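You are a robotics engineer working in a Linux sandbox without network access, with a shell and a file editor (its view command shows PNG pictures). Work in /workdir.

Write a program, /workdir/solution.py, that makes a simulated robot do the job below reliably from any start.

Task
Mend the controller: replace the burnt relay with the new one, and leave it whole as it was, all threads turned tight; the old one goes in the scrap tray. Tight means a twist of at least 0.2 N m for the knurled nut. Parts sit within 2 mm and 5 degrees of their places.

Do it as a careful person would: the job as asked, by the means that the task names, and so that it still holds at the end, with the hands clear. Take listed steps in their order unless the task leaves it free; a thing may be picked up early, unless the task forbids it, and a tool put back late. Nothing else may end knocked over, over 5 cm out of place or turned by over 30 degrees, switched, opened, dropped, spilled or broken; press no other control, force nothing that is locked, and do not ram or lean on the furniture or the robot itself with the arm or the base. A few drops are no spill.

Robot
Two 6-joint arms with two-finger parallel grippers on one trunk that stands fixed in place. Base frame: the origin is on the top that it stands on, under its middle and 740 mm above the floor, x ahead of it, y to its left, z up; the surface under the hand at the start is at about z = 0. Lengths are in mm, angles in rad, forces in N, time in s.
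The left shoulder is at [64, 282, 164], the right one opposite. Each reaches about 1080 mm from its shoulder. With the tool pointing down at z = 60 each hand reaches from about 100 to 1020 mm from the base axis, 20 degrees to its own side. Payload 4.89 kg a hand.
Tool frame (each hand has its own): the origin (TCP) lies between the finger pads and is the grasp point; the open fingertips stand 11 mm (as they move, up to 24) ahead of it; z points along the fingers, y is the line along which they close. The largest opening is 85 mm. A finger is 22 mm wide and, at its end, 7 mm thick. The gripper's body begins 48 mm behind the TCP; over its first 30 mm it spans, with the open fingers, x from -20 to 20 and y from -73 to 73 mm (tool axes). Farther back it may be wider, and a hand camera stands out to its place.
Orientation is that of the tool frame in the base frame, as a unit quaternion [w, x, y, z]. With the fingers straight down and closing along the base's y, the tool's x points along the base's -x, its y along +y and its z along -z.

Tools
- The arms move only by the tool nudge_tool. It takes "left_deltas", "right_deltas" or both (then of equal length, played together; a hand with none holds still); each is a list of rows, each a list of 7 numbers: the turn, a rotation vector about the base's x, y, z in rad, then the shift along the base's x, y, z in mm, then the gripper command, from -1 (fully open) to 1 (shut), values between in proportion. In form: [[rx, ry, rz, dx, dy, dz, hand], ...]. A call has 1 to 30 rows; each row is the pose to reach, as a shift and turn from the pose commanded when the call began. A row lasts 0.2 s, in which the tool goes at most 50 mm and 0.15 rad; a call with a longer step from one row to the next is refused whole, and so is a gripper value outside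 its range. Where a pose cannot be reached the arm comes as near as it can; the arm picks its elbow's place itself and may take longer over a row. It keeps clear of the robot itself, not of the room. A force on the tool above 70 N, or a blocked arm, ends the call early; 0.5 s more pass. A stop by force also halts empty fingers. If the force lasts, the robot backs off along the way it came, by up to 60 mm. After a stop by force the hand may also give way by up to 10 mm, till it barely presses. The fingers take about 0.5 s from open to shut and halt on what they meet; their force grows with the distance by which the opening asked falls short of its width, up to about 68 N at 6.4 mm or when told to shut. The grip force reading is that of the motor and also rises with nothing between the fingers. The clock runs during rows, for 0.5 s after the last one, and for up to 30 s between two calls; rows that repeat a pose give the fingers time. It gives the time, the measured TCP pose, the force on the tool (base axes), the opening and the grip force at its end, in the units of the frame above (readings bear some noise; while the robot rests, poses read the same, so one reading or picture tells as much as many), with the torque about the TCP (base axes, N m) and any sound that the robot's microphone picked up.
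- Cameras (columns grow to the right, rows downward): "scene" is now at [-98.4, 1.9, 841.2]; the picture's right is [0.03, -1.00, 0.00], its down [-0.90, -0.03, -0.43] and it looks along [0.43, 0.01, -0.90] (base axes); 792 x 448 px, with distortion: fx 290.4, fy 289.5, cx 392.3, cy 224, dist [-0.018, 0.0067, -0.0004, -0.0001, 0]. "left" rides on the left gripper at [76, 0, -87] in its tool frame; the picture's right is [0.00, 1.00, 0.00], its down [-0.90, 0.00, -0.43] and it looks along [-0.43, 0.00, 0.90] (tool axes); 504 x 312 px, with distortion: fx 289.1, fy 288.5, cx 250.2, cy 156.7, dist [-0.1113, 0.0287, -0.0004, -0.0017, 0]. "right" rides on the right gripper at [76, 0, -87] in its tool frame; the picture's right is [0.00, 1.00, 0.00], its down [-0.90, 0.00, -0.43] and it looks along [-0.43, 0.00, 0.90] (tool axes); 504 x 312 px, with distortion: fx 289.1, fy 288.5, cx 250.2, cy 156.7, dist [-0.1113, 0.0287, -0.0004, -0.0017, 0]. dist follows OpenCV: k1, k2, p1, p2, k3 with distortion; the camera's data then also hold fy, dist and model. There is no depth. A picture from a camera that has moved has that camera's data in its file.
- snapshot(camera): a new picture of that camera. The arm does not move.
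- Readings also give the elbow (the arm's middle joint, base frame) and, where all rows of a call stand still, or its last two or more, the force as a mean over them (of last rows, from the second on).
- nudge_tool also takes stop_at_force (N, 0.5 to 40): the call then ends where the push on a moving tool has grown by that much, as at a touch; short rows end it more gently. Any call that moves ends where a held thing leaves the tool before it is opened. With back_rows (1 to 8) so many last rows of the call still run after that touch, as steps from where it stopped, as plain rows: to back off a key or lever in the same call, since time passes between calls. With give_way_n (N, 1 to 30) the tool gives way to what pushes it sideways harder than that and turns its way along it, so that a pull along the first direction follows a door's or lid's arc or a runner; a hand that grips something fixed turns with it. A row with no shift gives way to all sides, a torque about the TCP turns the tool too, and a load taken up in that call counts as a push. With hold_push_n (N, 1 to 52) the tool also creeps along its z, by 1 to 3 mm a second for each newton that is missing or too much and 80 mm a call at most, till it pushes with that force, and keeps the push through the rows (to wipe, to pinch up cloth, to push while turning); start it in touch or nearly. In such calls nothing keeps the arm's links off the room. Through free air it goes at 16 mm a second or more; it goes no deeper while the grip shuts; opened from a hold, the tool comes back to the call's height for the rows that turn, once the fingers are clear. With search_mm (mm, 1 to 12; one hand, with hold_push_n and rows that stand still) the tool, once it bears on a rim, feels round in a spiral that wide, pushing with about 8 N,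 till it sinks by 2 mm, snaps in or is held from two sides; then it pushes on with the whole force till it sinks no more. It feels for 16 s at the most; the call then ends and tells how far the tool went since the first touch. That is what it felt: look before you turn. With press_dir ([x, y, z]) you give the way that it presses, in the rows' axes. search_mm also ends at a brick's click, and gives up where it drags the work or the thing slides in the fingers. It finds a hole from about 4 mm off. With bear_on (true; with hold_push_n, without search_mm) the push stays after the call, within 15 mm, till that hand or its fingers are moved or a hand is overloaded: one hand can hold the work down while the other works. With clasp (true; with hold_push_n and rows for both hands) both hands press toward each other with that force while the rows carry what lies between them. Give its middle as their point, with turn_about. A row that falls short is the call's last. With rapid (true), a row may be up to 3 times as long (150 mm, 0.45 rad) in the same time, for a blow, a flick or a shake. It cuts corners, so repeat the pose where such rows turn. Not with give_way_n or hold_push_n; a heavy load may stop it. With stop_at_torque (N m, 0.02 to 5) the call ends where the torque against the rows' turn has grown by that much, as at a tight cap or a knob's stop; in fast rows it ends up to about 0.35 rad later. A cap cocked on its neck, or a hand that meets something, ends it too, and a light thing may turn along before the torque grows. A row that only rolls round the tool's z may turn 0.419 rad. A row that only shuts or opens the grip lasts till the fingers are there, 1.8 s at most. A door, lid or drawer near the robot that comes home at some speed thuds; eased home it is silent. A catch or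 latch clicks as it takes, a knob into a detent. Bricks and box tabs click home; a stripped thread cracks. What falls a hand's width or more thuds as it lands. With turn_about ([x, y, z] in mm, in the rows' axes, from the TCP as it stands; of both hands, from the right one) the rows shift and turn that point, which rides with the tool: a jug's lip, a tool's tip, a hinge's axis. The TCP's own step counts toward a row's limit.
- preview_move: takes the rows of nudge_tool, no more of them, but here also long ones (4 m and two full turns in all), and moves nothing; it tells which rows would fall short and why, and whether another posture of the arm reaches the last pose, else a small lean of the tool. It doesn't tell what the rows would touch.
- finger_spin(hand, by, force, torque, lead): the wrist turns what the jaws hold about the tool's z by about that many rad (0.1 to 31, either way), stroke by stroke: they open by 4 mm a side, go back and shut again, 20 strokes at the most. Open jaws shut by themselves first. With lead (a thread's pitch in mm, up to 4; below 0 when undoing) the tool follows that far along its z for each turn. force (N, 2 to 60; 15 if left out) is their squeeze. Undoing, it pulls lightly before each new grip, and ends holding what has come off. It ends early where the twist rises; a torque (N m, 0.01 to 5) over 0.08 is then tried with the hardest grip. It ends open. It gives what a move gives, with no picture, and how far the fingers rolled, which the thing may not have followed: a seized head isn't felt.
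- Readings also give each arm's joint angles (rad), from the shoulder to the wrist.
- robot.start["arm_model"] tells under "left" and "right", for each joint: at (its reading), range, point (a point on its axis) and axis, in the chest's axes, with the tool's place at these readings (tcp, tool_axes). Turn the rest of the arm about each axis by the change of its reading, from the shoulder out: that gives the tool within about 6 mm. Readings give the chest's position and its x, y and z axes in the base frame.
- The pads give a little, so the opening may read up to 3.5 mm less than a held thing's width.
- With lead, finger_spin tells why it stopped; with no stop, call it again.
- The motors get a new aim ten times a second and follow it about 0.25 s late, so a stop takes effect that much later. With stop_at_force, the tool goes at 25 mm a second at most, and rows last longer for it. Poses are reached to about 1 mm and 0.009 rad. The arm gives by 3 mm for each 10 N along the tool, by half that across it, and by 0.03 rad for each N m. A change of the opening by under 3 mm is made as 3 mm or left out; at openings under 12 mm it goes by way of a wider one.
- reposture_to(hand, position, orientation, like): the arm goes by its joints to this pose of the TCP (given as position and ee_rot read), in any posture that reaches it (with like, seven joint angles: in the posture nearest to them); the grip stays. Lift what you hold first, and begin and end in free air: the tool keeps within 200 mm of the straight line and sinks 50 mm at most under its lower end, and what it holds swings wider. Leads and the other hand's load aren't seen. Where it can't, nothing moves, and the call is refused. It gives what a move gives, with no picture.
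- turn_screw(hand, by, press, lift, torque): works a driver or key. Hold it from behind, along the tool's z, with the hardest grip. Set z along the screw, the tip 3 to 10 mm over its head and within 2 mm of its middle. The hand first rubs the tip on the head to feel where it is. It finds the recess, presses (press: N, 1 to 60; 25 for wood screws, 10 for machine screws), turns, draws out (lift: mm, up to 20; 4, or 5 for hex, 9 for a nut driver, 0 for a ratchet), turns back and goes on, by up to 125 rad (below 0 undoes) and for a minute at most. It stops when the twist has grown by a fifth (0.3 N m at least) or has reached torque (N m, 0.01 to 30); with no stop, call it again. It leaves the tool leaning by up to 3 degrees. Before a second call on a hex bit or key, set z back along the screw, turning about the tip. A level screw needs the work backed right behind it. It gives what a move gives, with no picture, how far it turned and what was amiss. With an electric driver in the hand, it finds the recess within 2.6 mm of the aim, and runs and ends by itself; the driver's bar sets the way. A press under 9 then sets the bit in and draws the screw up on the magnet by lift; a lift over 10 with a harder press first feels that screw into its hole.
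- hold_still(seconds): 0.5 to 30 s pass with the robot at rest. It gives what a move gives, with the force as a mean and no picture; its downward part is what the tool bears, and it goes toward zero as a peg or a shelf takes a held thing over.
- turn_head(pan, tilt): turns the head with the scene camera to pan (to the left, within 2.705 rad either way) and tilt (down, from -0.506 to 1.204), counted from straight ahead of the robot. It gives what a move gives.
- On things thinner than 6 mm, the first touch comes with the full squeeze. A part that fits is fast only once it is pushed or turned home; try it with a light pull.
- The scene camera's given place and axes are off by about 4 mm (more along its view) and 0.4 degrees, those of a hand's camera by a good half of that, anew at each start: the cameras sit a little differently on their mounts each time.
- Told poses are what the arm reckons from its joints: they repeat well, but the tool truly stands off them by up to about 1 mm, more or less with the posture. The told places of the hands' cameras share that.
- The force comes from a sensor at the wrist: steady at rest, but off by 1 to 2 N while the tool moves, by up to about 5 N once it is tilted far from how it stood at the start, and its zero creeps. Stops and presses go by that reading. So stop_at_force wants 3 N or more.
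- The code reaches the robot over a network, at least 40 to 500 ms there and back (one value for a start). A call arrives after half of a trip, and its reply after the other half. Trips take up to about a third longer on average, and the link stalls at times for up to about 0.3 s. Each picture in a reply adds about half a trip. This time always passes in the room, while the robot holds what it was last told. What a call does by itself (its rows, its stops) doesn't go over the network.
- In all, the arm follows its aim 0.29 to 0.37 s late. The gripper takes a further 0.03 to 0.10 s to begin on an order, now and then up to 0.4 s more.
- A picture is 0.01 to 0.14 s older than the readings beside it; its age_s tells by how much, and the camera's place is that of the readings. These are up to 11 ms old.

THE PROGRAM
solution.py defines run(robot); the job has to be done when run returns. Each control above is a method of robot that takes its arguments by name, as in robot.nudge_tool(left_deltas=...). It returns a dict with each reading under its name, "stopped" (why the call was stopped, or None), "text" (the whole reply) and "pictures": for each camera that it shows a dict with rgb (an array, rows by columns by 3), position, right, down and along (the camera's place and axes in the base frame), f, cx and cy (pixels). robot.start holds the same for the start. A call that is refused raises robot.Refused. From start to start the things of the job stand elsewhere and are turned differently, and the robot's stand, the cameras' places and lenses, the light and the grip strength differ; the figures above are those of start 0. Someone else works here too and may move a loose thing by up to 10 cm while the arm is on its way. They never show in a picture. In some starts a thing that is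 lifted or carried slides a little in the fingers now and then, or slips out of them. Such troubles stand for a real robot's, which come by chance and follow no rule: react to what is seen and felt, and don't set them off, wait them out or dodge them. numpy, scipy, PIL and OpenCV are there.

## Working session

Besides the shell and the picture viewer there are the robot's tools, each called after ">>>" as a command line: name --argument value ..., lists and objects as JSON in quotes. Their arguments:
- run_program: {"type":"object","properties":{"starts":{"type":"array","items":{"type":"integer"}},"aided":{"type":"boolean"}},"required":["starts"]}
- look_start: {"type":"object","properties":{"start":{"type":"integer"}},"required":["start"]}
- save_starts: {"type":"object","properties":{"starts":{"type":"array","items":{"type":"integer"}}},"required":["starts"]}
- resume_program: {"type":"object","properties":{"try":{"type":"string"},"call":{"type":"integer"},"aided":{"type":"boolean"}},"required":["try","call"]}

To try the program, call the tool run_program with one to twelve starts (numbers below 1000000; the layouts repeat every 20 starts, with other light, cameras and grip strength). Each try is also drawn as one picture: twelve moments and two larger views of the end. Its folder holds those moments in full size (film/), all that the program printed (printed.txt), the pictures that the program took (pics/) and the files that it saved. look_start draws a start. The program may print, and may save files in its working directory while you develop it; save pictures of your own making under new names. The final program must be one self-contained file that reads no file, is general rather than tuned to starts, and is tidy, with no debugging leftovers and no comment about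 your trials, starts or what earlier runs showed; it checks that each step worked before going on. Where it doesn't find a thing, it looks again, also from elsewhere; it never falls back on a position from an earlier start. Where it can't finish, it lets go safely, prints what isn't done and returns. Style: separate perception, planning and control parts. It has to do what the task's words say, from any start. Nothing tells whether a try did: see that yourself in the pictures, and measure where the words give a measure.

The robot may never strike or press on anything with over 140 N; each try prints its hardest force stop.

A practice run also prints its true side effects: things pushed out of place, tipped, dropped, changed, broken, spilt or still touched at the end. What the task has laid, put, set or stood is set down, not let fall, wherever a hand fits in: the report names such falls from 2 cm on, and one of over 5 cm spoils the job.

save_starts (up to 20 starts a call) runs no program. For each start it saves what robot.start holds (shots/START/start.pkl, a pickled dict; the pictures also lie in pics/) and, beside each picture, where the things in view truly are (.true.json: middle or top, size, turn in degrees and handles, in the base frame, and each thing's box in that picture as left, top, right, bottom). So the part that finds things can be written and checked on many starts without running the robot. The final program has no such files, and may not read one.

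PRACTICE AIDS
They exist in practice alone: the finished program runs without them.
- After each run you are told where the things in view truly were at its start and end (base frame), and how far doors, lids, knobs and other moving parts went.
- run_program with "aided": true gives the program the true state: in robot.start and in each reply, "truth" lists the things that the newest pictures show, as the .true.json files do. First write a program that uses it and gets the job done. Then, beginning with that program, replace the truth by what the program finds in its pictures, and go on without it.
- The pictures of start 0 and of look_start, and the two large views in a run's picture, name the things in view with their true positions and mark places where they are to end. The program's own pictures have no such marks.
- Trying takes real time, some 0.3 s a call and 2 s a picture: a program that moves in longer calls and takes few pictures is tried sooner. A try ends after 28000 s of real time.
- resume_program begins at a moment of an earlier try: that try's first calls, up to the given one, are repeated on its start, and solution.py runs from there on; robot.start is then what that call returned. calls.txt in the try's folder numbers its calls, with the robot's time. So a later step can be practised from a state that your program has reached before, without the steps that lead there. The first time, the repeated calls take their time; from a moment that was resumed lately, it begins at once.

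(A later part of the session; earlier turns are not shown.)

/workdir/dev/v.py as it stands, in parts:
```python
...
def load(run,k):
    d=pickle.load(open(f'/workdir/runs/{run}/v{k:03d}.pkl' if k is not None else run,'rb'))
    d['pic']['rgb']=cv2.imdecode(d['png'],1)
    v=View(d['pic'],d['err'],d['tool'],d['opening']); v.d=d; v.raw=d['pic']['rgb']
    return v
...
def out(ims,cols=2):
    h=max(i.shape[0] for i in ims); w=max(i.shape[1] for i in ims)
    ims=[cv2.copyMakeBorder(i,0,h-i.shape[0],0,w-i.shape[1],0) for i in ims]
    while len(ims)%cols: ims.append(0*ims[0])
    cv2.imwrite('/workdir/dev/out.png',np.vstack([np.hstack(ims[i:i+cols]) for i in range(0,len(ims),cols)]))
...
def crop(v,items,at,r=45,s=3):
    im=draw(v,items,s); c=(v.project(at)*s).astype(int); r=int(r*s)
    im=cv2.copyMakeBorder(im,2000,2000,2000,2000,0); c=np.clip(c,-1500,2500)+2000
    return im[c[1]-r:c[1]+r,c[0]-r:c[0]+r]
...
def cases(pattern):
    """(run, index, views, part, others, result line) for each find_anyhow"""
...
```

View /workdir/dev/out.png

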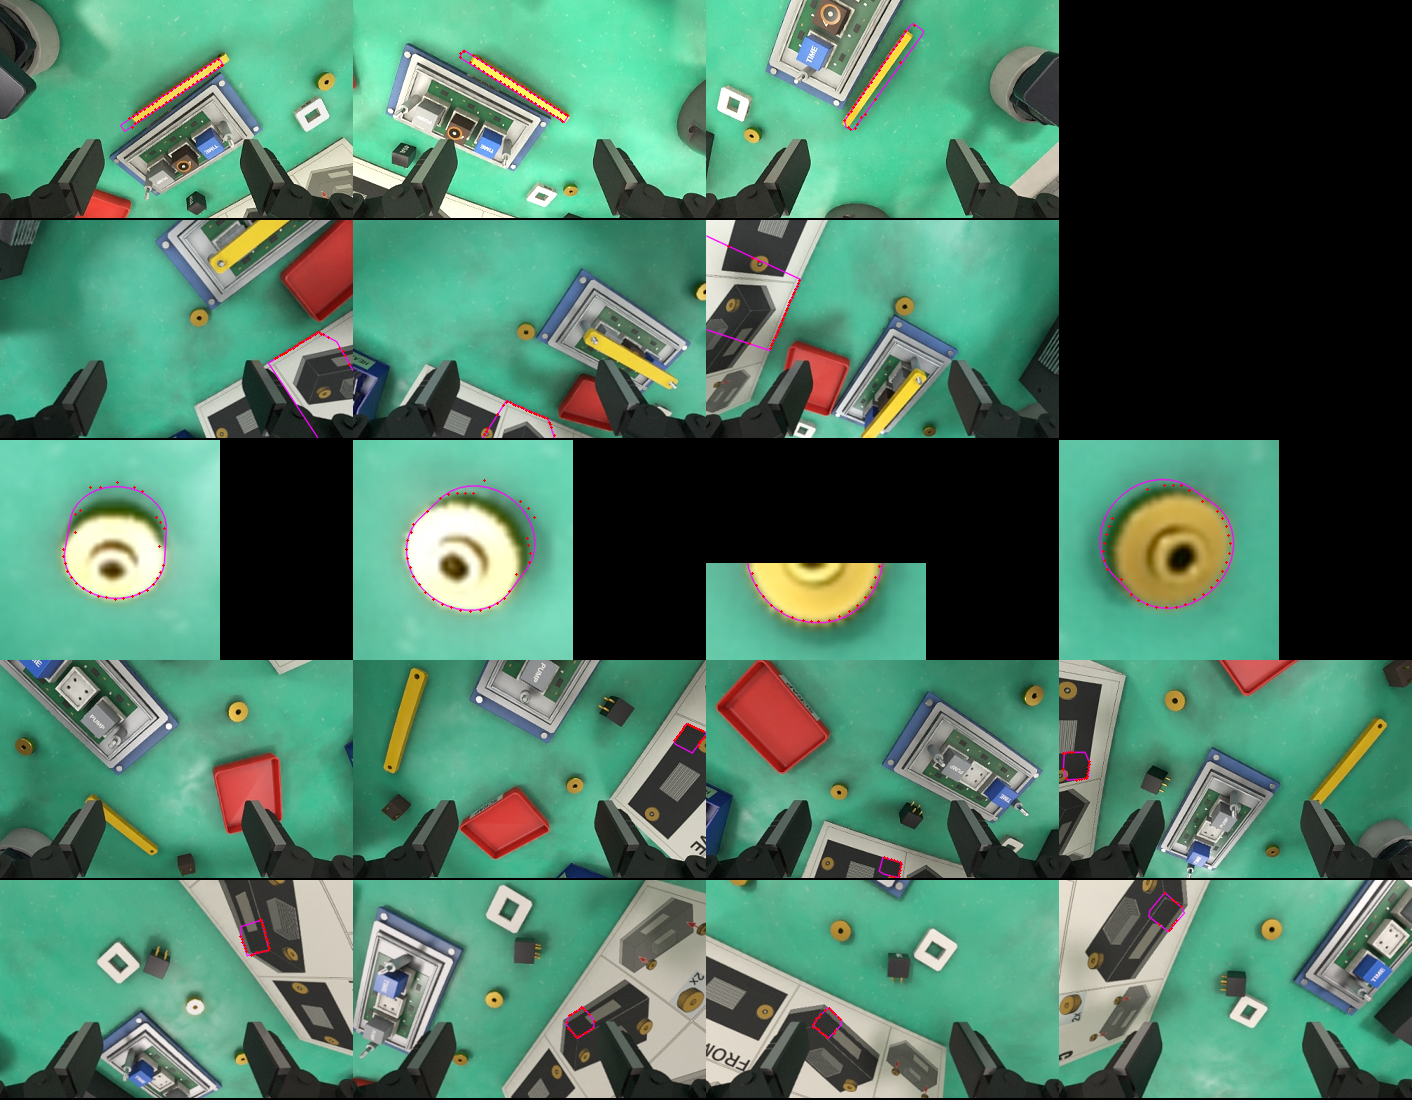

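```bash
cd /workdir/dev && W=130 ./L 025_start6 "fingers met" 3 0 1;  W=130 ./L 025_start6 "fingers met" 3 0 2; W=130 ./L 025_start6 "fingers met" 3 0 3; W=130 ./L 025_start6 "does not show" 12 0; python3 - <<'E'
from v import *
ims=[]
for r,k,at,rad in (('025_start2',56,(220,32,5),100),('025_start2',57,(220,32,5),100),('025_start2',58,(220,32,5),100),('025_start6',20,(339,40,9),50)):
    ims.append(crop(load(r,k),[],np.array(at),rad,160/rad))
C={(r,n):(ks,name) for r,n,ks,name,f,l in cases('025_start2')}
for k in C['025_start2',7][0][:4]: ims.append(crop(load('025_start2',k),[],np.array((116,-150,45)),130,160/130))
out(ims,4)
E
```

```text
C 304.9 travel<pick<take l [375.1 15.6 74.8] e [0.6 0. -0.4] F [0.4 -0.5 0.8] w 40.8 
C 306.2 settle<grasp<pick l [366.8 23.5 56.3] e [0.7 0.3 0.] F [0.4 -0.8 0.7] w 40.8 
C 308.4 feel<grasp<pick l [356.3 32.4 34.1] e [0. 0. 0.] F [-0.6 0.5 2.5] w 40.3 TOUCH
TROUBLE the fingers met something on the way to the nut
C 308.4 feel<grasp<pick l [356.3 32.4 34.1] e [0. 0. 0.] F [-0.6 0.5 2.5] w 40.3 TOUCH
TROUBLE the fingers met something on the way to the nut
C 311.1 feel<back_off l [373.7 16.5 72.6] e [0.1 -0.7 -0.2] F [0.1 -0.3 0.6] w 40.8 
PRINT Trying again: the fingers met something on the way to the nut.
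C 338.6 travel<pick<take l [349.7 10.5 80.9] e [0.3 -0.3 -0.5] F [0.1 -0.3 0.] w 40.3 
C 339.9 settle<grasp<pick l [348. 19. 61.3] e [-0.2 -0.2 0.2] F [0.1 -0.3 0.5] w 40.3 
C 342.4 feel<grasp<pick l [346.8 31.1 31.] e [0. 0. 0.] F [-0.4 0.1 2.3] w 40.0 TOUCH
TROUBLE the fingers met something on the way to the nut
 find_carried burnt relay d[-0.2 -0. -0.5] dr[-0. 0. 0.] at [339.5 -84.3 50.5]
C 678.3 set_down<lay_in_tray<scrap_burnt_relay l [339.5 -75.8 69.9] e [0.2 -0.1 0.1] F [0.6 -0.2 -1.3] w 28.1 
C 680.1 feel<lower_onto<set_down l [339.6 -76.3 48.9] e [0.3 -0.6 -0.4] F [0.4 0.4 -1.] w 28.1 
C 681.9 feel<lower_onto<set_down l [339.9 -76.3 45.1] e [0. 0. 0.] F [1.6 0. -0.2] w 28.1 TOUCH
C 683.1 set_opening<release<set_down l [339.9 -76.3 45.1] e [0. 0. 0.] F [1.3 0.1 -0.8] w 40.3 
C 684.8 settle<release<set_down l [339.5 -54.3 101.] e [-0.4 0.5 -0.1] F [0.6 -0.6 -1.6] w 40.3 
C 687.5 travel<look_from<look_over l [338.5 -68.1 170.5] e [-0.8 1.1 0.5] F [0.6 -0.9 0.] w 84.8 
P v065 left look<look<look_from
C 689.2 travel<look_from<look_over l [338.6 -68.1 170.6] e [-0.7 1.1 0.6] F [0.7 -1.1 0.1] w 84.8 
P v066 left look<look<look_from
 find tray [339.8 -85.8 11.] r[0. 0. 12.2]
TROUBLE the burnt relay does not show in the tray
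```

View /workdir/dev/out.png

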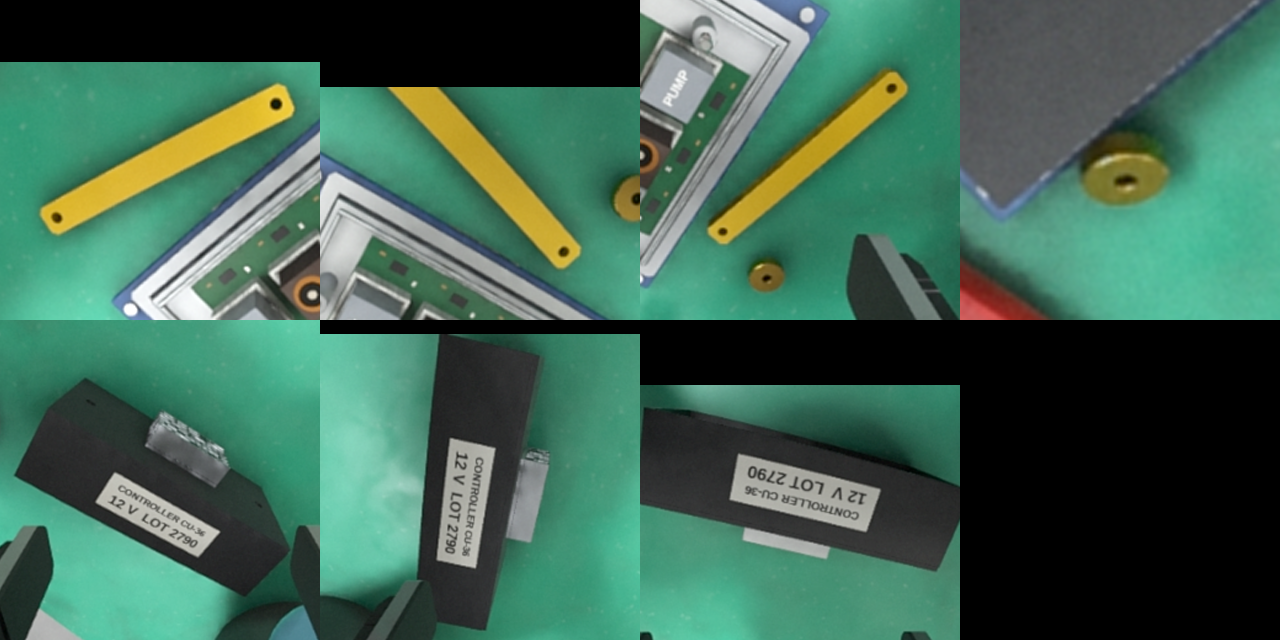

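```bash
cd /workdir/dev && W=200 ./L 025_start3 "TROUBLE a pose" 3 2 1; W=200 ./L 025_start3 "TROUBLE a pose" 0 1 3; echo; W=200 ./L 025_start2 "TROUBLE a pose" 2 2 1; echo;  W=150 ./L 025_start1 "cannot get at" 110 0 | grep -E "find new|PREVIEW|travel<set_aside" | cut -c1-110
```

```text
 PREVIEW 5 [0. -0. -2.5 52.4 -57.8 -156.4 -1.] left hand would fall short: row 1, 2, 3, 4, 5 (row 1: the arm would meet the other arm; short by 20.0 mm and 0.628 rad; no clear posture reaches the last
 PREVIEW 4 [-0.2 0.2 0.7 52.2 -58.4 -157.1 -1.] left hand would fall short: row 1, 2, 3, 4 (row 1: the arm would meet the other arm; short by 24.0 mm and 0.227 rad; no clear posture reaches the last p
 PREVIEW 4 [0.2 -0.2 0.7 48.1 -68.3 -157.1 -1.] left hand would fall short: row 1, 2, 3, 4 (row 1: the arm would meet the other arm; short by 33.0 mm and 0.297 rad; no clear posture reaches the last p
TROUBLE a pose was out of reach
C 595.8 travel<rest<make_room_for l [168.8 -156.3 301.8] e [0. 0. 0.] F [0. -0.1 -0.7] w 84.8 left hand out of reach, approached as far as the arm can: row 3 (row 3: the arm would meet the other arm; 
PRINT Trying again: a pose was out of reach.
TROUBLE a pose was out of reach
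C 599.9 travel<rest<make_room_for l [168.8 -156.3 301.8] e [0. 0. 0.] F [-0.3 -0.1 -0.6] w 84.8 left hand out of reach, approached as far as the arm can: row 1 (row 1: the arm would meet the other arm

 PREVIEW 4 [0.2 0.6 -1.8 -18. -72.3 -102.5 -1.] left hand would fall short: row 1, 2, 3, 4 (row 1: the arm would meet the other arm; short by 32.0 mm and 0.803 rad; no clear posture reaches the last p
 PREVIEW 4 [0.2 0.6 -1.8 -44.2 13.8 -101.8 -1.] left hand would fall short: row 1, 2, 3, 4 (row 1: the arm would meet the other arm; short by 18.0 mm and 0.733 rad; no clear posture reaches the last p
TROUBLE a pose was out of reach
C 477.8 travel<rest<make_room_for l [154.2 -144.9 252.9] e [0. 0. 0.] F [-0.3 -1.2 -0.7] w 85.0 left hand out of reach, approached as far as the arm can: row 2 (row 2: the arm would meet the other arm
PRINT Trying again: a pose was out of reach.

 PREVIEW 7 [0. 0. 1.9 24.5 -2.1 0. -1.] left hand would fall short: row 4, 5, 6, 7 (row 4: joint 6 at its end 
 PREVIEW 7 [0. 0. 1.9 -20.5 -55.8 0. -1.] left hand would fall short: row 4, 5, 6, 7 (row 4: joint 6 at its en
 find new relay [390.3 -5.7 14.] r[73.6 -62. -62.]
C 607.3 travel<set_aside<fetch l [389.2 -59.9 56.1] e [-0.5 -0.3 -0.2] F [-0.6 0.1 0.] w 28.0 
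 PREVIEW 6 [-1.2 -0.2 2.9 -12.3 -2. -64.9 0.1] left hand would fall short: row 4, 5, 6 (row 4: joint 6 at its 
 find new relay [389.9 -60.6 14.] r[73.6 -62. -62.]
C 628.6 travel<set_aside<fetch l [391.4 -119.3 56.3] e [0.7 0.2 -0.7] F [0. 1.2 -0.1] w 28.0 
 PREVIEW 6 [-1.2 -0.2 2.9 -14.5 -2.9 -65.5 0.1] left hand would fall short: row 4, 5, 6 (row 4: joint 6 at its
 find new relay [390.9 -119.8 14.] r[73.6 -62.1 -62.1]
C 651.3 travel<set_aside<fetch l [389. -279.3 57.1] e [-0.7 0.5 0.4] F [-0.5 0.4 0.5] w 28.0 
 PREVIEW 6 [1.2 0.2 -2.9 -12.1 -3.1 -65.3 0.1] left hand would fall short: row 4, 5, 6 (row 4: the arm would m
 find new relay [389.3 -279.4 14.] r[73.6 -62.1 -62.1]
C 672.6 travel<set_aside<fetch l [391.1 -279.5 56.7] e [0.9 -0.2 0.1] F [-0.5 0.1 -0.5] w 28.0 
```

```bash
cd /workdir && wc -l dev/src/*.py && cat dev/src/a_head.py dev/src/b_parts.py
```

```text
  113 dev/src/a_head.py
  125 dev/src/b_parts.py
  196 dev/src/c_view.py
  253 dev/src/d_find.py
  247 dev/src/e_plan.py
  145 dev/src/f_control.py
  303 dev/src/g_work.py
  477 dev/src/h_job.py
 1859 total
"""Replace the controller's burnt relay with the new one and close the controller again.

The file has five parts: geometry, perception, planning, control and the job itself.
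Lengths are in mm, angles in rad, forces in N; a pose is a 4 x 4 matrix in the base frame.
"""
import contextlib
import itertools
from dataclasses import dataclass, replace
from functools import partial

import cv2
import numpy as np
from scipy import ndimage
from scipy.spatial import ConvexHull
from scipy.spatial.transform import Rotation

# ======================================================================================
# Geometry
# ======================================================================================

DEG = np.pi / 180
UP = np.array([0.0, 0.0, 1.0])
SIDES = np.r_[np.eye(3), -np.eye(3)]


def shift(x=0.0, y=0.0, z=0.0):
    pose = np.eye(4)
    pose[:3, 3] = x, y, z
    return pose


def turn(x=0.0, y=0.0, z=0.0):
    """The pose that turns by the rotation vector (x, y, z)."""
    pose = np.eye(4)
    pose[:3, :3] = cv2.Rodrigues(np.array([x, y, z], float))[0]
    return pose


def inv(pose):
    return np.linalg.inv(pose)


def place_of(pose):
    return pose[:3, 3].copy()


def turn_of(pose):
    return Rotation.from_matrix(pose[:3, :3]).as_rotvec()


def moved_to(pose, place):
    return shift(*(place - pose[:3, 3])) @ pose


def carried(pose, points):
    return np.asarray(points, float) @ pose[:3, :3].T + pose[:3, 3]


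def about(point, rotation):
    """The given rotation, carried out about a point."""
    return shift(*point) @ rotation @ shift(*-np.asarray(point, float))


def bearing(vector):
    return np.arctan2(vector[1], vector[0])


def wrapped(angle):
    return (angle + np.pi) % (2 * np.pi) - np.pi


def length(vector):
    return np.linalg.norm(vector, axis=-1)


def swing(a, b):
    """The shortest rotation vector that takes the unit vector a to b."""
    axis = np.cross(a, b)
    return axis * np.arctan2(length(axis), a @ b) / max(length(axis), 1e-9)


def levelled(pose, tops=SIDES, up=UP):
    """The pose turned so that the top that points nearest to `up` lies level."""
    normals = np.asarray(tops) @ pose[:3, :3].T
    return about(place_of(pose), turn(*swing(normals[(normals @ up).argmax()], UP))) @ pose


def gap(a, b):
    """Distance and angle between two poses."""
    return length(a[:3, 3] - b[:3, 3]), length(turn_of(inv(a) @ b))


def corners(xs, ys, zs):
    return np.array(list(itertools.product(xs, ys, zs)), float)


def circle(radius, x=0.0, y=0.0, z=0.0, count=36):
    angles = np.arange(count) * 2 * np.pi / count
    return np.c_[x + radius * np.cos(angles), y + radius * np.sin(angles), np.full(count, z)]


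DOWN = turn(y=np.pi)                    # fingers straight down, camera on the -x side
ACROSS = turn(z=np.pi / 2) @ DOWN       # fingers closing along x, camera on the -y side


class Trouble(Exception):
    """A step has not worked."""


class Lost(Trouble):
    """Something was looked for everywhere and not found."""


# ======================================================================================
# The parts
# ======================================================================================
# A part's frame lies in the middle of its body, with y along its length and z up.
# The controller's frame lies on the bench under its middle.

STUD_YS, STUD_TOP = (72.0, -72.0), 78.0
SOCKET_YS = (-44.0, 0.0, 44.0)
BOARD_Z = 23.6
RELAY_SEAT, BAR_SEAT, LID_SEAT, NUT_SEAT = 45.0, 63.0, 46.5, 78.0
THREAD_PITCH = 1.0
NUT_WIDTH, NUT_BITE = 25.5, 5.0
TRAY_FLOOR = 4.0


@dataclass
class Outline:
    """The convex outline of some points of a part, to be laid on a picture's edges."""
    points: np.ndarray
    channel: str = None         # in which the inside is lighter; None takes any change of colour
    facing: np.ndarray = None   # of a flat face that is seen from this side only
    lowest: float = -np.inf     # what lies lower on the part is left out


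@dataclass
class Grip:
    """A way to hold a part."""
    axis: np.ndarray            # along which the fingers close
    width: float
    bite: float                 # how far the fingertips go past the spot
    spot: tuple = (0, 0, 0)
    play: float = 0.0           # how far the spot may be moved along the part's length


@dataclass(eq=False)
class Part:
    name: str
    size: tuple
    colour: str
    outlines: list              # as seen from above; the first one frames the whole top
    shell: list = ()            # as seen from any side; the first one is the silhouette
    grips: list = ()            # the usual one first
    tops: np.ndarray = (UP,)    # the faces that may be up when it is laid aside
    legs: float = 0.0           # what stands out below the body
    hole_mouth: float = 0.0     # height over the middle at which a stud enters it
    bulk: list = ()             # boxes that it fills, if not just its body
    pose: np.ndarray = None
    fitted: bool = True         # sits in the controller
    fallen: bool = False        # may lie anywhere and anyhow

    def box(self):
        x, y, z = np.array(self.size) / 2
        return (-x, x), (-y, y), (-z - self.legs, z)

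    def grip_of(self, tool):
        """The grip that a tool at this pose has."""
        return max(self.grips, key=lambda grip: abs(tool[:3, 1] @ self.pose[:3, :3] @ grip.axis))

    def lowest(self, pose):
        return carried(pose, corners(*self.box()))[:, 2].min()

    def resting(self, attitude, x, y, floor=0.0):
        """The part's pose when it rests on a floor, turned like `attitude`."""
        return shift(z=floor - self.lowest(attitude)) @ moved_to(attitude, (x, y, attitude[2, 3]))


def solid(points, faces=SIDES):
    """The outlines of a convex body: its silhouette and its flat faces."""
    return [Outline(points), *(Outline(points[points @ n > (points @ n).max() - 0.1], facing=n) for n in faces)]


def holes(ys, *zs):
    return [Outline(circle(3.4, y=y, z=z, count=20), facing=UP * np.sign(z)) for y in ys for z in zs]


def make_nut():
    top, bottom = circle(13.1, z=7), circle(13.1, z=-7)
    return Part("nut", (26, 26, 14), "gold", [Outline(top, "red"), *holes([0], 7)],
                shell=solid(np.r_[top, bottom], (UP, -UP)) + holes([0], 7, -7), tops=(UP, -UP),
                grips=[*(Grip(axis, NUT_WIDTH, NUT_BITE) for axis in circle(1, count=24)[:12]), Grip(UP, 14, 2)])


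def make_lid():
    body = corners((-46.3, 46.3), (-88.4, 88.4), (-24.5, 24.5))
    marks = [Outline(corners((x - 1, x + 1), (-28, 28), [42.5]), "light", UP) for x in np.linspace(-17, 17, 7)]
    marks += holes(STUD_YS, 24.5)
    return Part("lid", (92, 176, 49), "grey", [Outline(body, lowest=24.4), *marks], shell=solid(body) + marks,
                grips=[Grip(SIDES[0], 36, 6, (0, 0, 33.5), 15), Grip(UP, 49, -28, play=45)], hole_mouth=21.5,
                bulk=[((-46, 46), (-88, 88), (-24.5, 24.5)), ((-18, 18), (-28, 28), (24.5, 42.5))])


def make_bar():
    prism = np.r_[corners((-9.1, 9.1), (-77, 77), (-5, 5)), corners((-6, 6), (-80, 80), (-5, 5))]
    return Part("bar", (18, 160, 10), "yellow", [Outline(prism, "warm"), *holes(STUD_YS, 5)],
                shell=solid(prism, (UP, -UP)) + holes(STUD_YS, 5, -5), tops=(UP, -UP),
                grips=[Grip(SIDES[0], 18, 3.5, play=45), Grip(UP, 10, 1, play=45)], hole_mouth=-5)


def make_relay(name):
    body = solid(corners((-13.7, 13.7), (-13.7, 13.7), (-12.8, 12.8)))
    return Part(name, (28, 28, 26), "grey", body, shell=body, tops=SIDES, legs=8,
                grips=[Grip(SIDES[0], 28, 3), Grip(SIDES[1], 28, 3)])


def make_tray():
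    walls = [((x, x), (-62, 62), (-11, 11)) for x in (-47, 47)] + [((-48, 48), (y, y), (-11, 11)) for y in (-61, 61)]
    return Part("tray", (96, 124, 22), "red", [Outline(corners((-48, 48), (-62, 62), (-11, 11)), "warm")],
                bulk=[((-48, 48), (-62, 62), (-11, TRAY_FLOOR - 11)), *walls])


CLOSED = ([Outline(o.points + [0, 0, LID_SEAT], o.channel, lowest=o.lowest + LID_SEAT)
           for o in make_lid().outlines[:-2]]
          + [Outline(circle(13.1, y=y, z=NUT_SEAT + 7), "red") for y in STUD_YS])
BOARD = [Outline(corners((-37, 37), (-62, 62), [BOARD_Z]), "dark")]
PINS = corners((-6, 6), (-9, 9), (-17, -18.5, -20))
OPEN_CONTROLLER = [((-62, 62), (-112, 112), (0, 10)), ((-56, 56), (-98, 98), (0, 26)), ((-19, 19), (-64, 64), (0, 40)),
                   *(((-14, 14), (y - 14, y + 14), (0, RELAY_SEAT + 13)) for y in SOCKET_YS),
                   *(((-6, 6), (y - 6, y + 6), (0, STUD_TOP)) for y in STUD_YS)]


def fingertip(opening):
    """How far the fingertips stand ahead of the TCP."""
    return np.interp(opening, (0, 14, 28, 40, 60, 73, 85), (24.2, 24.2, 23.6, 22.5, 19, 15.5, 11))
```

```bash
cd /workdir && cat dev/src/c_view.py
```

```text
# ======================================================================================
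# Perception
# ======================================================================================

EDGE_CONTRAST = 2.5
LEVEL = (8, 8, 0, 0, 0, 10 * DEG)       # the freedom of a part that rests on a known floor
ANYHOW = (4, 4, 4, 10 * DEG, 10 * DEG, 10 * DEG)


class View:
    """A picture with its camera's pose, split into the colour classes that the job needs."""

    def __init__(self, picture, mount_error=None, tool=None, opening=None):
        camera = shift(*picture["position"])
        camera[:3, :3] = np.array([picture[key] for key in ("right", "down", "along")]).T
        self.told_camera = camera
        self.camera = camera if mount_error is None else camera @ mount_error
        self.tool = tool
        self.focal = np.array([picture["f"], picture.get("fy", picture["f"])])
        self.middle = np.array([picture["cx"], picture["cy"]])
        self.distortion = np.array(picture.get("dist", np.zeros(5)), float)

        self.rgb = cv2.GaussianBlur(np.asarray(picture["rgb"], np.float32), (0, 0), 0.7)
        red, green, blue = cv2.split(self.rgb)
        hue, saturation, value = cv2.split(cv2.cvtColor(self.rgb, cv2.COLOR_RGB2HSV))
        self.channels = {"light": (red + 2 * green + blue) / 4, "red": red, "warm": red - blue,
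                         "dark": -red, "gold": (red + green) / 2 - blue}
        self.clear = np.ones(hue.shape, bool) if tool is None else ~self._fingers(opening)
        self.mat = self.clear & (abs(hue - 152) < 24) & (saturation > 0.33) & (value > 35)
        self.red = self.clear & (abs(hue - 180) > 164) & (saturation > 0.55) & (value > 45)
        self.yellow = self.clear & (abs(hue - 43) < 19) & (saturation > 0.45) & (value > 50)
        self.blue = self.clear & (abs(hue - 225) < 20) & (saturation > 0.45) & (value > 45)
        self.gold = self.yellow | self.clear & (red > 235) & (green > 215)
        lightness = value / (np.median(value[self.mat]) if self.mat.any() else 150)
        self.grey = self.clear & (lightness < 1.05) & ~(self.mat | self.red | self.yellow | self.blue)
        # The parts' sides mirror the mat: yellow and gold ones stay short of blue, grey ones dark.
        brass = self.yellow | (blue < green / 2 - 4) & (red < 1.6 * green)
        dark = np.where(self.grey, 2.2 - 2 * lightness, self.mat * (3 - 6 * lightness)).clip(0, 1)
        self.likeness = {"yellow": 1.0 * brass, "gold": np.maximum(brass, 0.6 * self.gold), "grey": dark}

    def project(self, points, camera=None):
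        """The pixels (column, row) of points given in the base frame."""
        local = carried(inv(self.camera if camera is None else camera), points)
        depth = np.maximum(local[..., 2], 1.0)
        x, y = np.clip(local[..., 0] / depth, -2, 2), np.clip(local[..., 1] / depth, -2, 2)
        k1, k2, p1, p2, k3 = self.distortion
        r = x * x + y * y
        radial = 1 + r * (k1 + r * (k2 + r * k3))
        bent = np.stack([x * radial + 2 * p1 * x * y + p2 * (r + 2 * x * x),
                         y * radial + 2 * p2 * x * y + p1 * (r + 2 * y * y)], axis=-1)
        return bent * self.focal + self.middle

    def rays(self, pixels):
        bent = (np.reshape(pixels, (-1, 1, 2)) - self.middle) / self.focal
        flat = cv2.undistortPoints(bent, np.eye(3), self.distortion)[:, 0]
        rays = np.c_[flat, np.ones(len(flat))] @ self.camera[:3, :3].T
        return rays / length(rays)[:, None]

    def on_level(self, pixels, height):
        """Where the pixels' rays meet the level plane at that height."""
        rays, eye = self.rays(pixels), place_of(self.camera)
        return eye + rays * (height - eye[2]) / np.minimum(rays[:, 2:], -0.05)

    def read(self, image, pixels):
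        """The image's values at the pixels; 0 outside of the picture."""
        where = [pixels[..., 1], pixels[..., 0]]
        return ndimage.map_coordinates(image.astype(np.float32, copy=False), where, order=1)

    def share(self, mask, points):
        """Which share of the points in clear view falls on the mask."""
        pixels = self.project(points)
        return self.read(mask, pixels).sum() / max(self.read(self.clear, pixels).sum(), 1.0)

    def silhouette(self, points):
        """The mask of what the convex body with these corners covers."""
        ring = cv2.convexHull(self.project(points).round().astype(np.int32))
        return cv2.fillConvexPoly(np.zeros(self.rgb.shape[:2], np.uint8), ring, 1)

    def _fingers(self, opening):
        mask = np.zeros(self.rgb.shape[:2], np.uint8)
        half, tip = opening / 2, fingertip(opening)
        finger = np.r_[corners((-12, 12), (half - 1, half + 12), [tip + 1]),
                       corners((-15, 15), (half - 1, half + 32), [tip - 48])]
        links = corners((-20, 20), (half - 1, 80), (tip - 48, -48))
        for part, side in itertools.product((finger, links), (-1, 1)):
            mask |= self.silhouette(carried(self.tool, part * [1, side, 1]))
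        return cv2.dilate(mask, np.ones((5, 5), np.uint8)) > 0


def match_edges(view, outline, pose, reach):
    """Seek the picture's edges up to `reach` pixels from an outline that is laid over it.

    Gives the matched points of the outline, their normals and the found pixels, and how many
    points were in view.
    """
    local = carried(inv(view.camera) @ pose, outline.points)
    flat = (local[:, :2] / np.maximum(local[:, 2:], 20.0) * view.focal).astype(np.float32)
    ring = cv2.convexHull(flat, returnPoints=False)[:, 0]
    counts = np.clip(length(flat[np.roll(ring, -1)] - flat[ring]) / 4, 1, 24).astype(int)
    side = np.repeat(np.arange(len(ring)), counts)
    first, last = outline.points[ring[side]], outline.points[np.roll(ring, -1)[side]]
    points = first + (last - first) * np.concatenate([(np.arange(n) + 0.5) / n for n in counts])[:, None]

    pixels = view.project(carried(pose, points))
    along = view.project(carried(pose, points + 0.01 * (last - first))) - pixels
    normals = np.c_[along[:, 1], -along[:, 0]] / (length(along)[:, None] + 1e-12)
    offsets = np.arange(-reach - 1.0, reach + 1.25, 0.5)
    lines = pixels[:, None] + offsets[None, :, None] * normals[:, None]
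    clear = view.read(view.clear, lines) > 0.99
    if outline.channel:
        profile = view.read(view.channels[outline.channel], lines)
        fall = profile[:, :-2] - profile[:, 2:]
    else:
        profile = np.stack([view.read(plane, lines) for plane in cv2.split(view.rgb)], axis=-1)
        fall = length(profile[:, :-2] - profile[:, 2:]) / 1.5
    fall = fall * (clear[:, :-2] & clear[:, 2:])
    before, at, after = fall[:, :-2], fall[:, 1:-1], fall[:, 2:]
    peaks = np.where((at >= before) & (at > after) & (at > EDGE_CONTRAST), at, 0)
    best = np.argmax(np.sqrt(peaks) / (1 + (offsets[2:-2] / reach) ** 2), axis=1)
    before, at, after, peak = (a[np.arange(len(best)), best] for a in (before, at, after, peaks))
    offset = offsets[2:-2][best] + 0.25 * (after - before) / np.maximum(2 * at - before - after, 1e-6)

    seen = clear[:, len(offsets) // 2] & (points[:, 2] > outline.lowest)
    if outline.facing is not None:
        to_eye = place_of(inv(pose) @ view.camera) - points
        seen &= to_eye @ outline.facing > 0.15 * length(to_eye)
    good = seen & (peak > 0)
    return points[good], normals[good], (pixels + offset[:, None] * normals)[good], seen.sum()


def match_all(views, outlines, pose, reach):
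    matches, seen = [], 0
    for view in views:
        *found, counts = zip(*(match_edges(view, outline, pose, reach) for outline in outlines))
        matches.append((view, *map(np.concatenate, found)))
        seen += sum(counts)
    return matches, seen


def edge_misses(matches, pose, camera_change=np.eye(4)):
    return np.concatenate([
        ((view.project(carried(pose, points), view.camera @ camera_change) - found) * normals).sum(1)
        for view, points, normals, found in matches])


def small_pose(step):
    return shift(*step[:3]) @ turn(*step[3:])


def robust_step(misses, doubt, scale):
    """The step that makes the misses least; `doubt` is how large each entry may well be."""
    doubt = np.asarray(doubt, float)
    start = misses(0 * doubt)
    slopes = np.array([(misses(1e-3 * row) - start) * 1e3 if row.any() else 0 * start
                       for row in np.diag(doubt)]).T
    step = np.zeros(len(doubt))
    for _ in range(8):
        weighted = slopes.T / (1 + ((start + slopes @ step) / scale) ** 2) / scale ** 2
        step = -np.linalg.solve(weighted @ slopes + np.eye(len(doubt)), weighted @ start)
    return step * doubt


def fit(views, outlines, guess, doubt, axes=np.eye(4), reaches=(10, 6, 3, 2, 1.5)):
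    """Move the guess till its outlines lie on the pictures' edges.

    `doubt` gives the freedom along and about `axes`. Returns the pose and the share of the
    outlines' visible length that found an edge.
    """
    pose = guess
    for reach in reaches:
        matches, seen = match_all(views, outlines, pose, reach)
        frame = moved_to(axes, place_of(pose))
        rest = inv(frame) @ pose
        step = robust_step(lambda s: edge_misses(matches, frame @ small_pose(s) @ rest), doubt, reach / 3)
        pose = frame @ small_pose(step) @ rest
    return pose, (abs(edge_misses(matches, pose)) < 1.0).sum() / max(seen, 12)


def best_fit(views, outlines, guesses, doubt, **options):
    return max((fit(views, outlines, guess, doubt, **options) for guess in guesses), key=lambda entry: entry[1])


def fit_camera_mount(views, outlines, pose):
    """How the camera truly sits on the hand, from views of one level part from several sides."""
    doubt = [*LEVEL, 3, 3, 3, 0.4 * DEG, 0.4 * DEG, 0.4 * DEG]
    error = np.eye(4)
    for chosen, reach in zip([outlines[:1]] * 3 + [outlines] * 3, (12, 8, 4, 2, 1.5, 1.5)):
        matches, seen = match_all(views, chosen, pose, reach)
        step = robust_step(lambda s: edge_misses(matches, pose @ small_pose(s[:6]), small_pose(s[6:])),
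                           doubt, reach / 3)
        pose, error = pose @ small_pose(step[:6]), error @ small_pose(step[6:])
        for view in views:
            view.camera = view.told_camera @ error
    return error, pose, (abs(edge_misses(matches, pose)) < 1.0).sum() / max(seen, 12)
```

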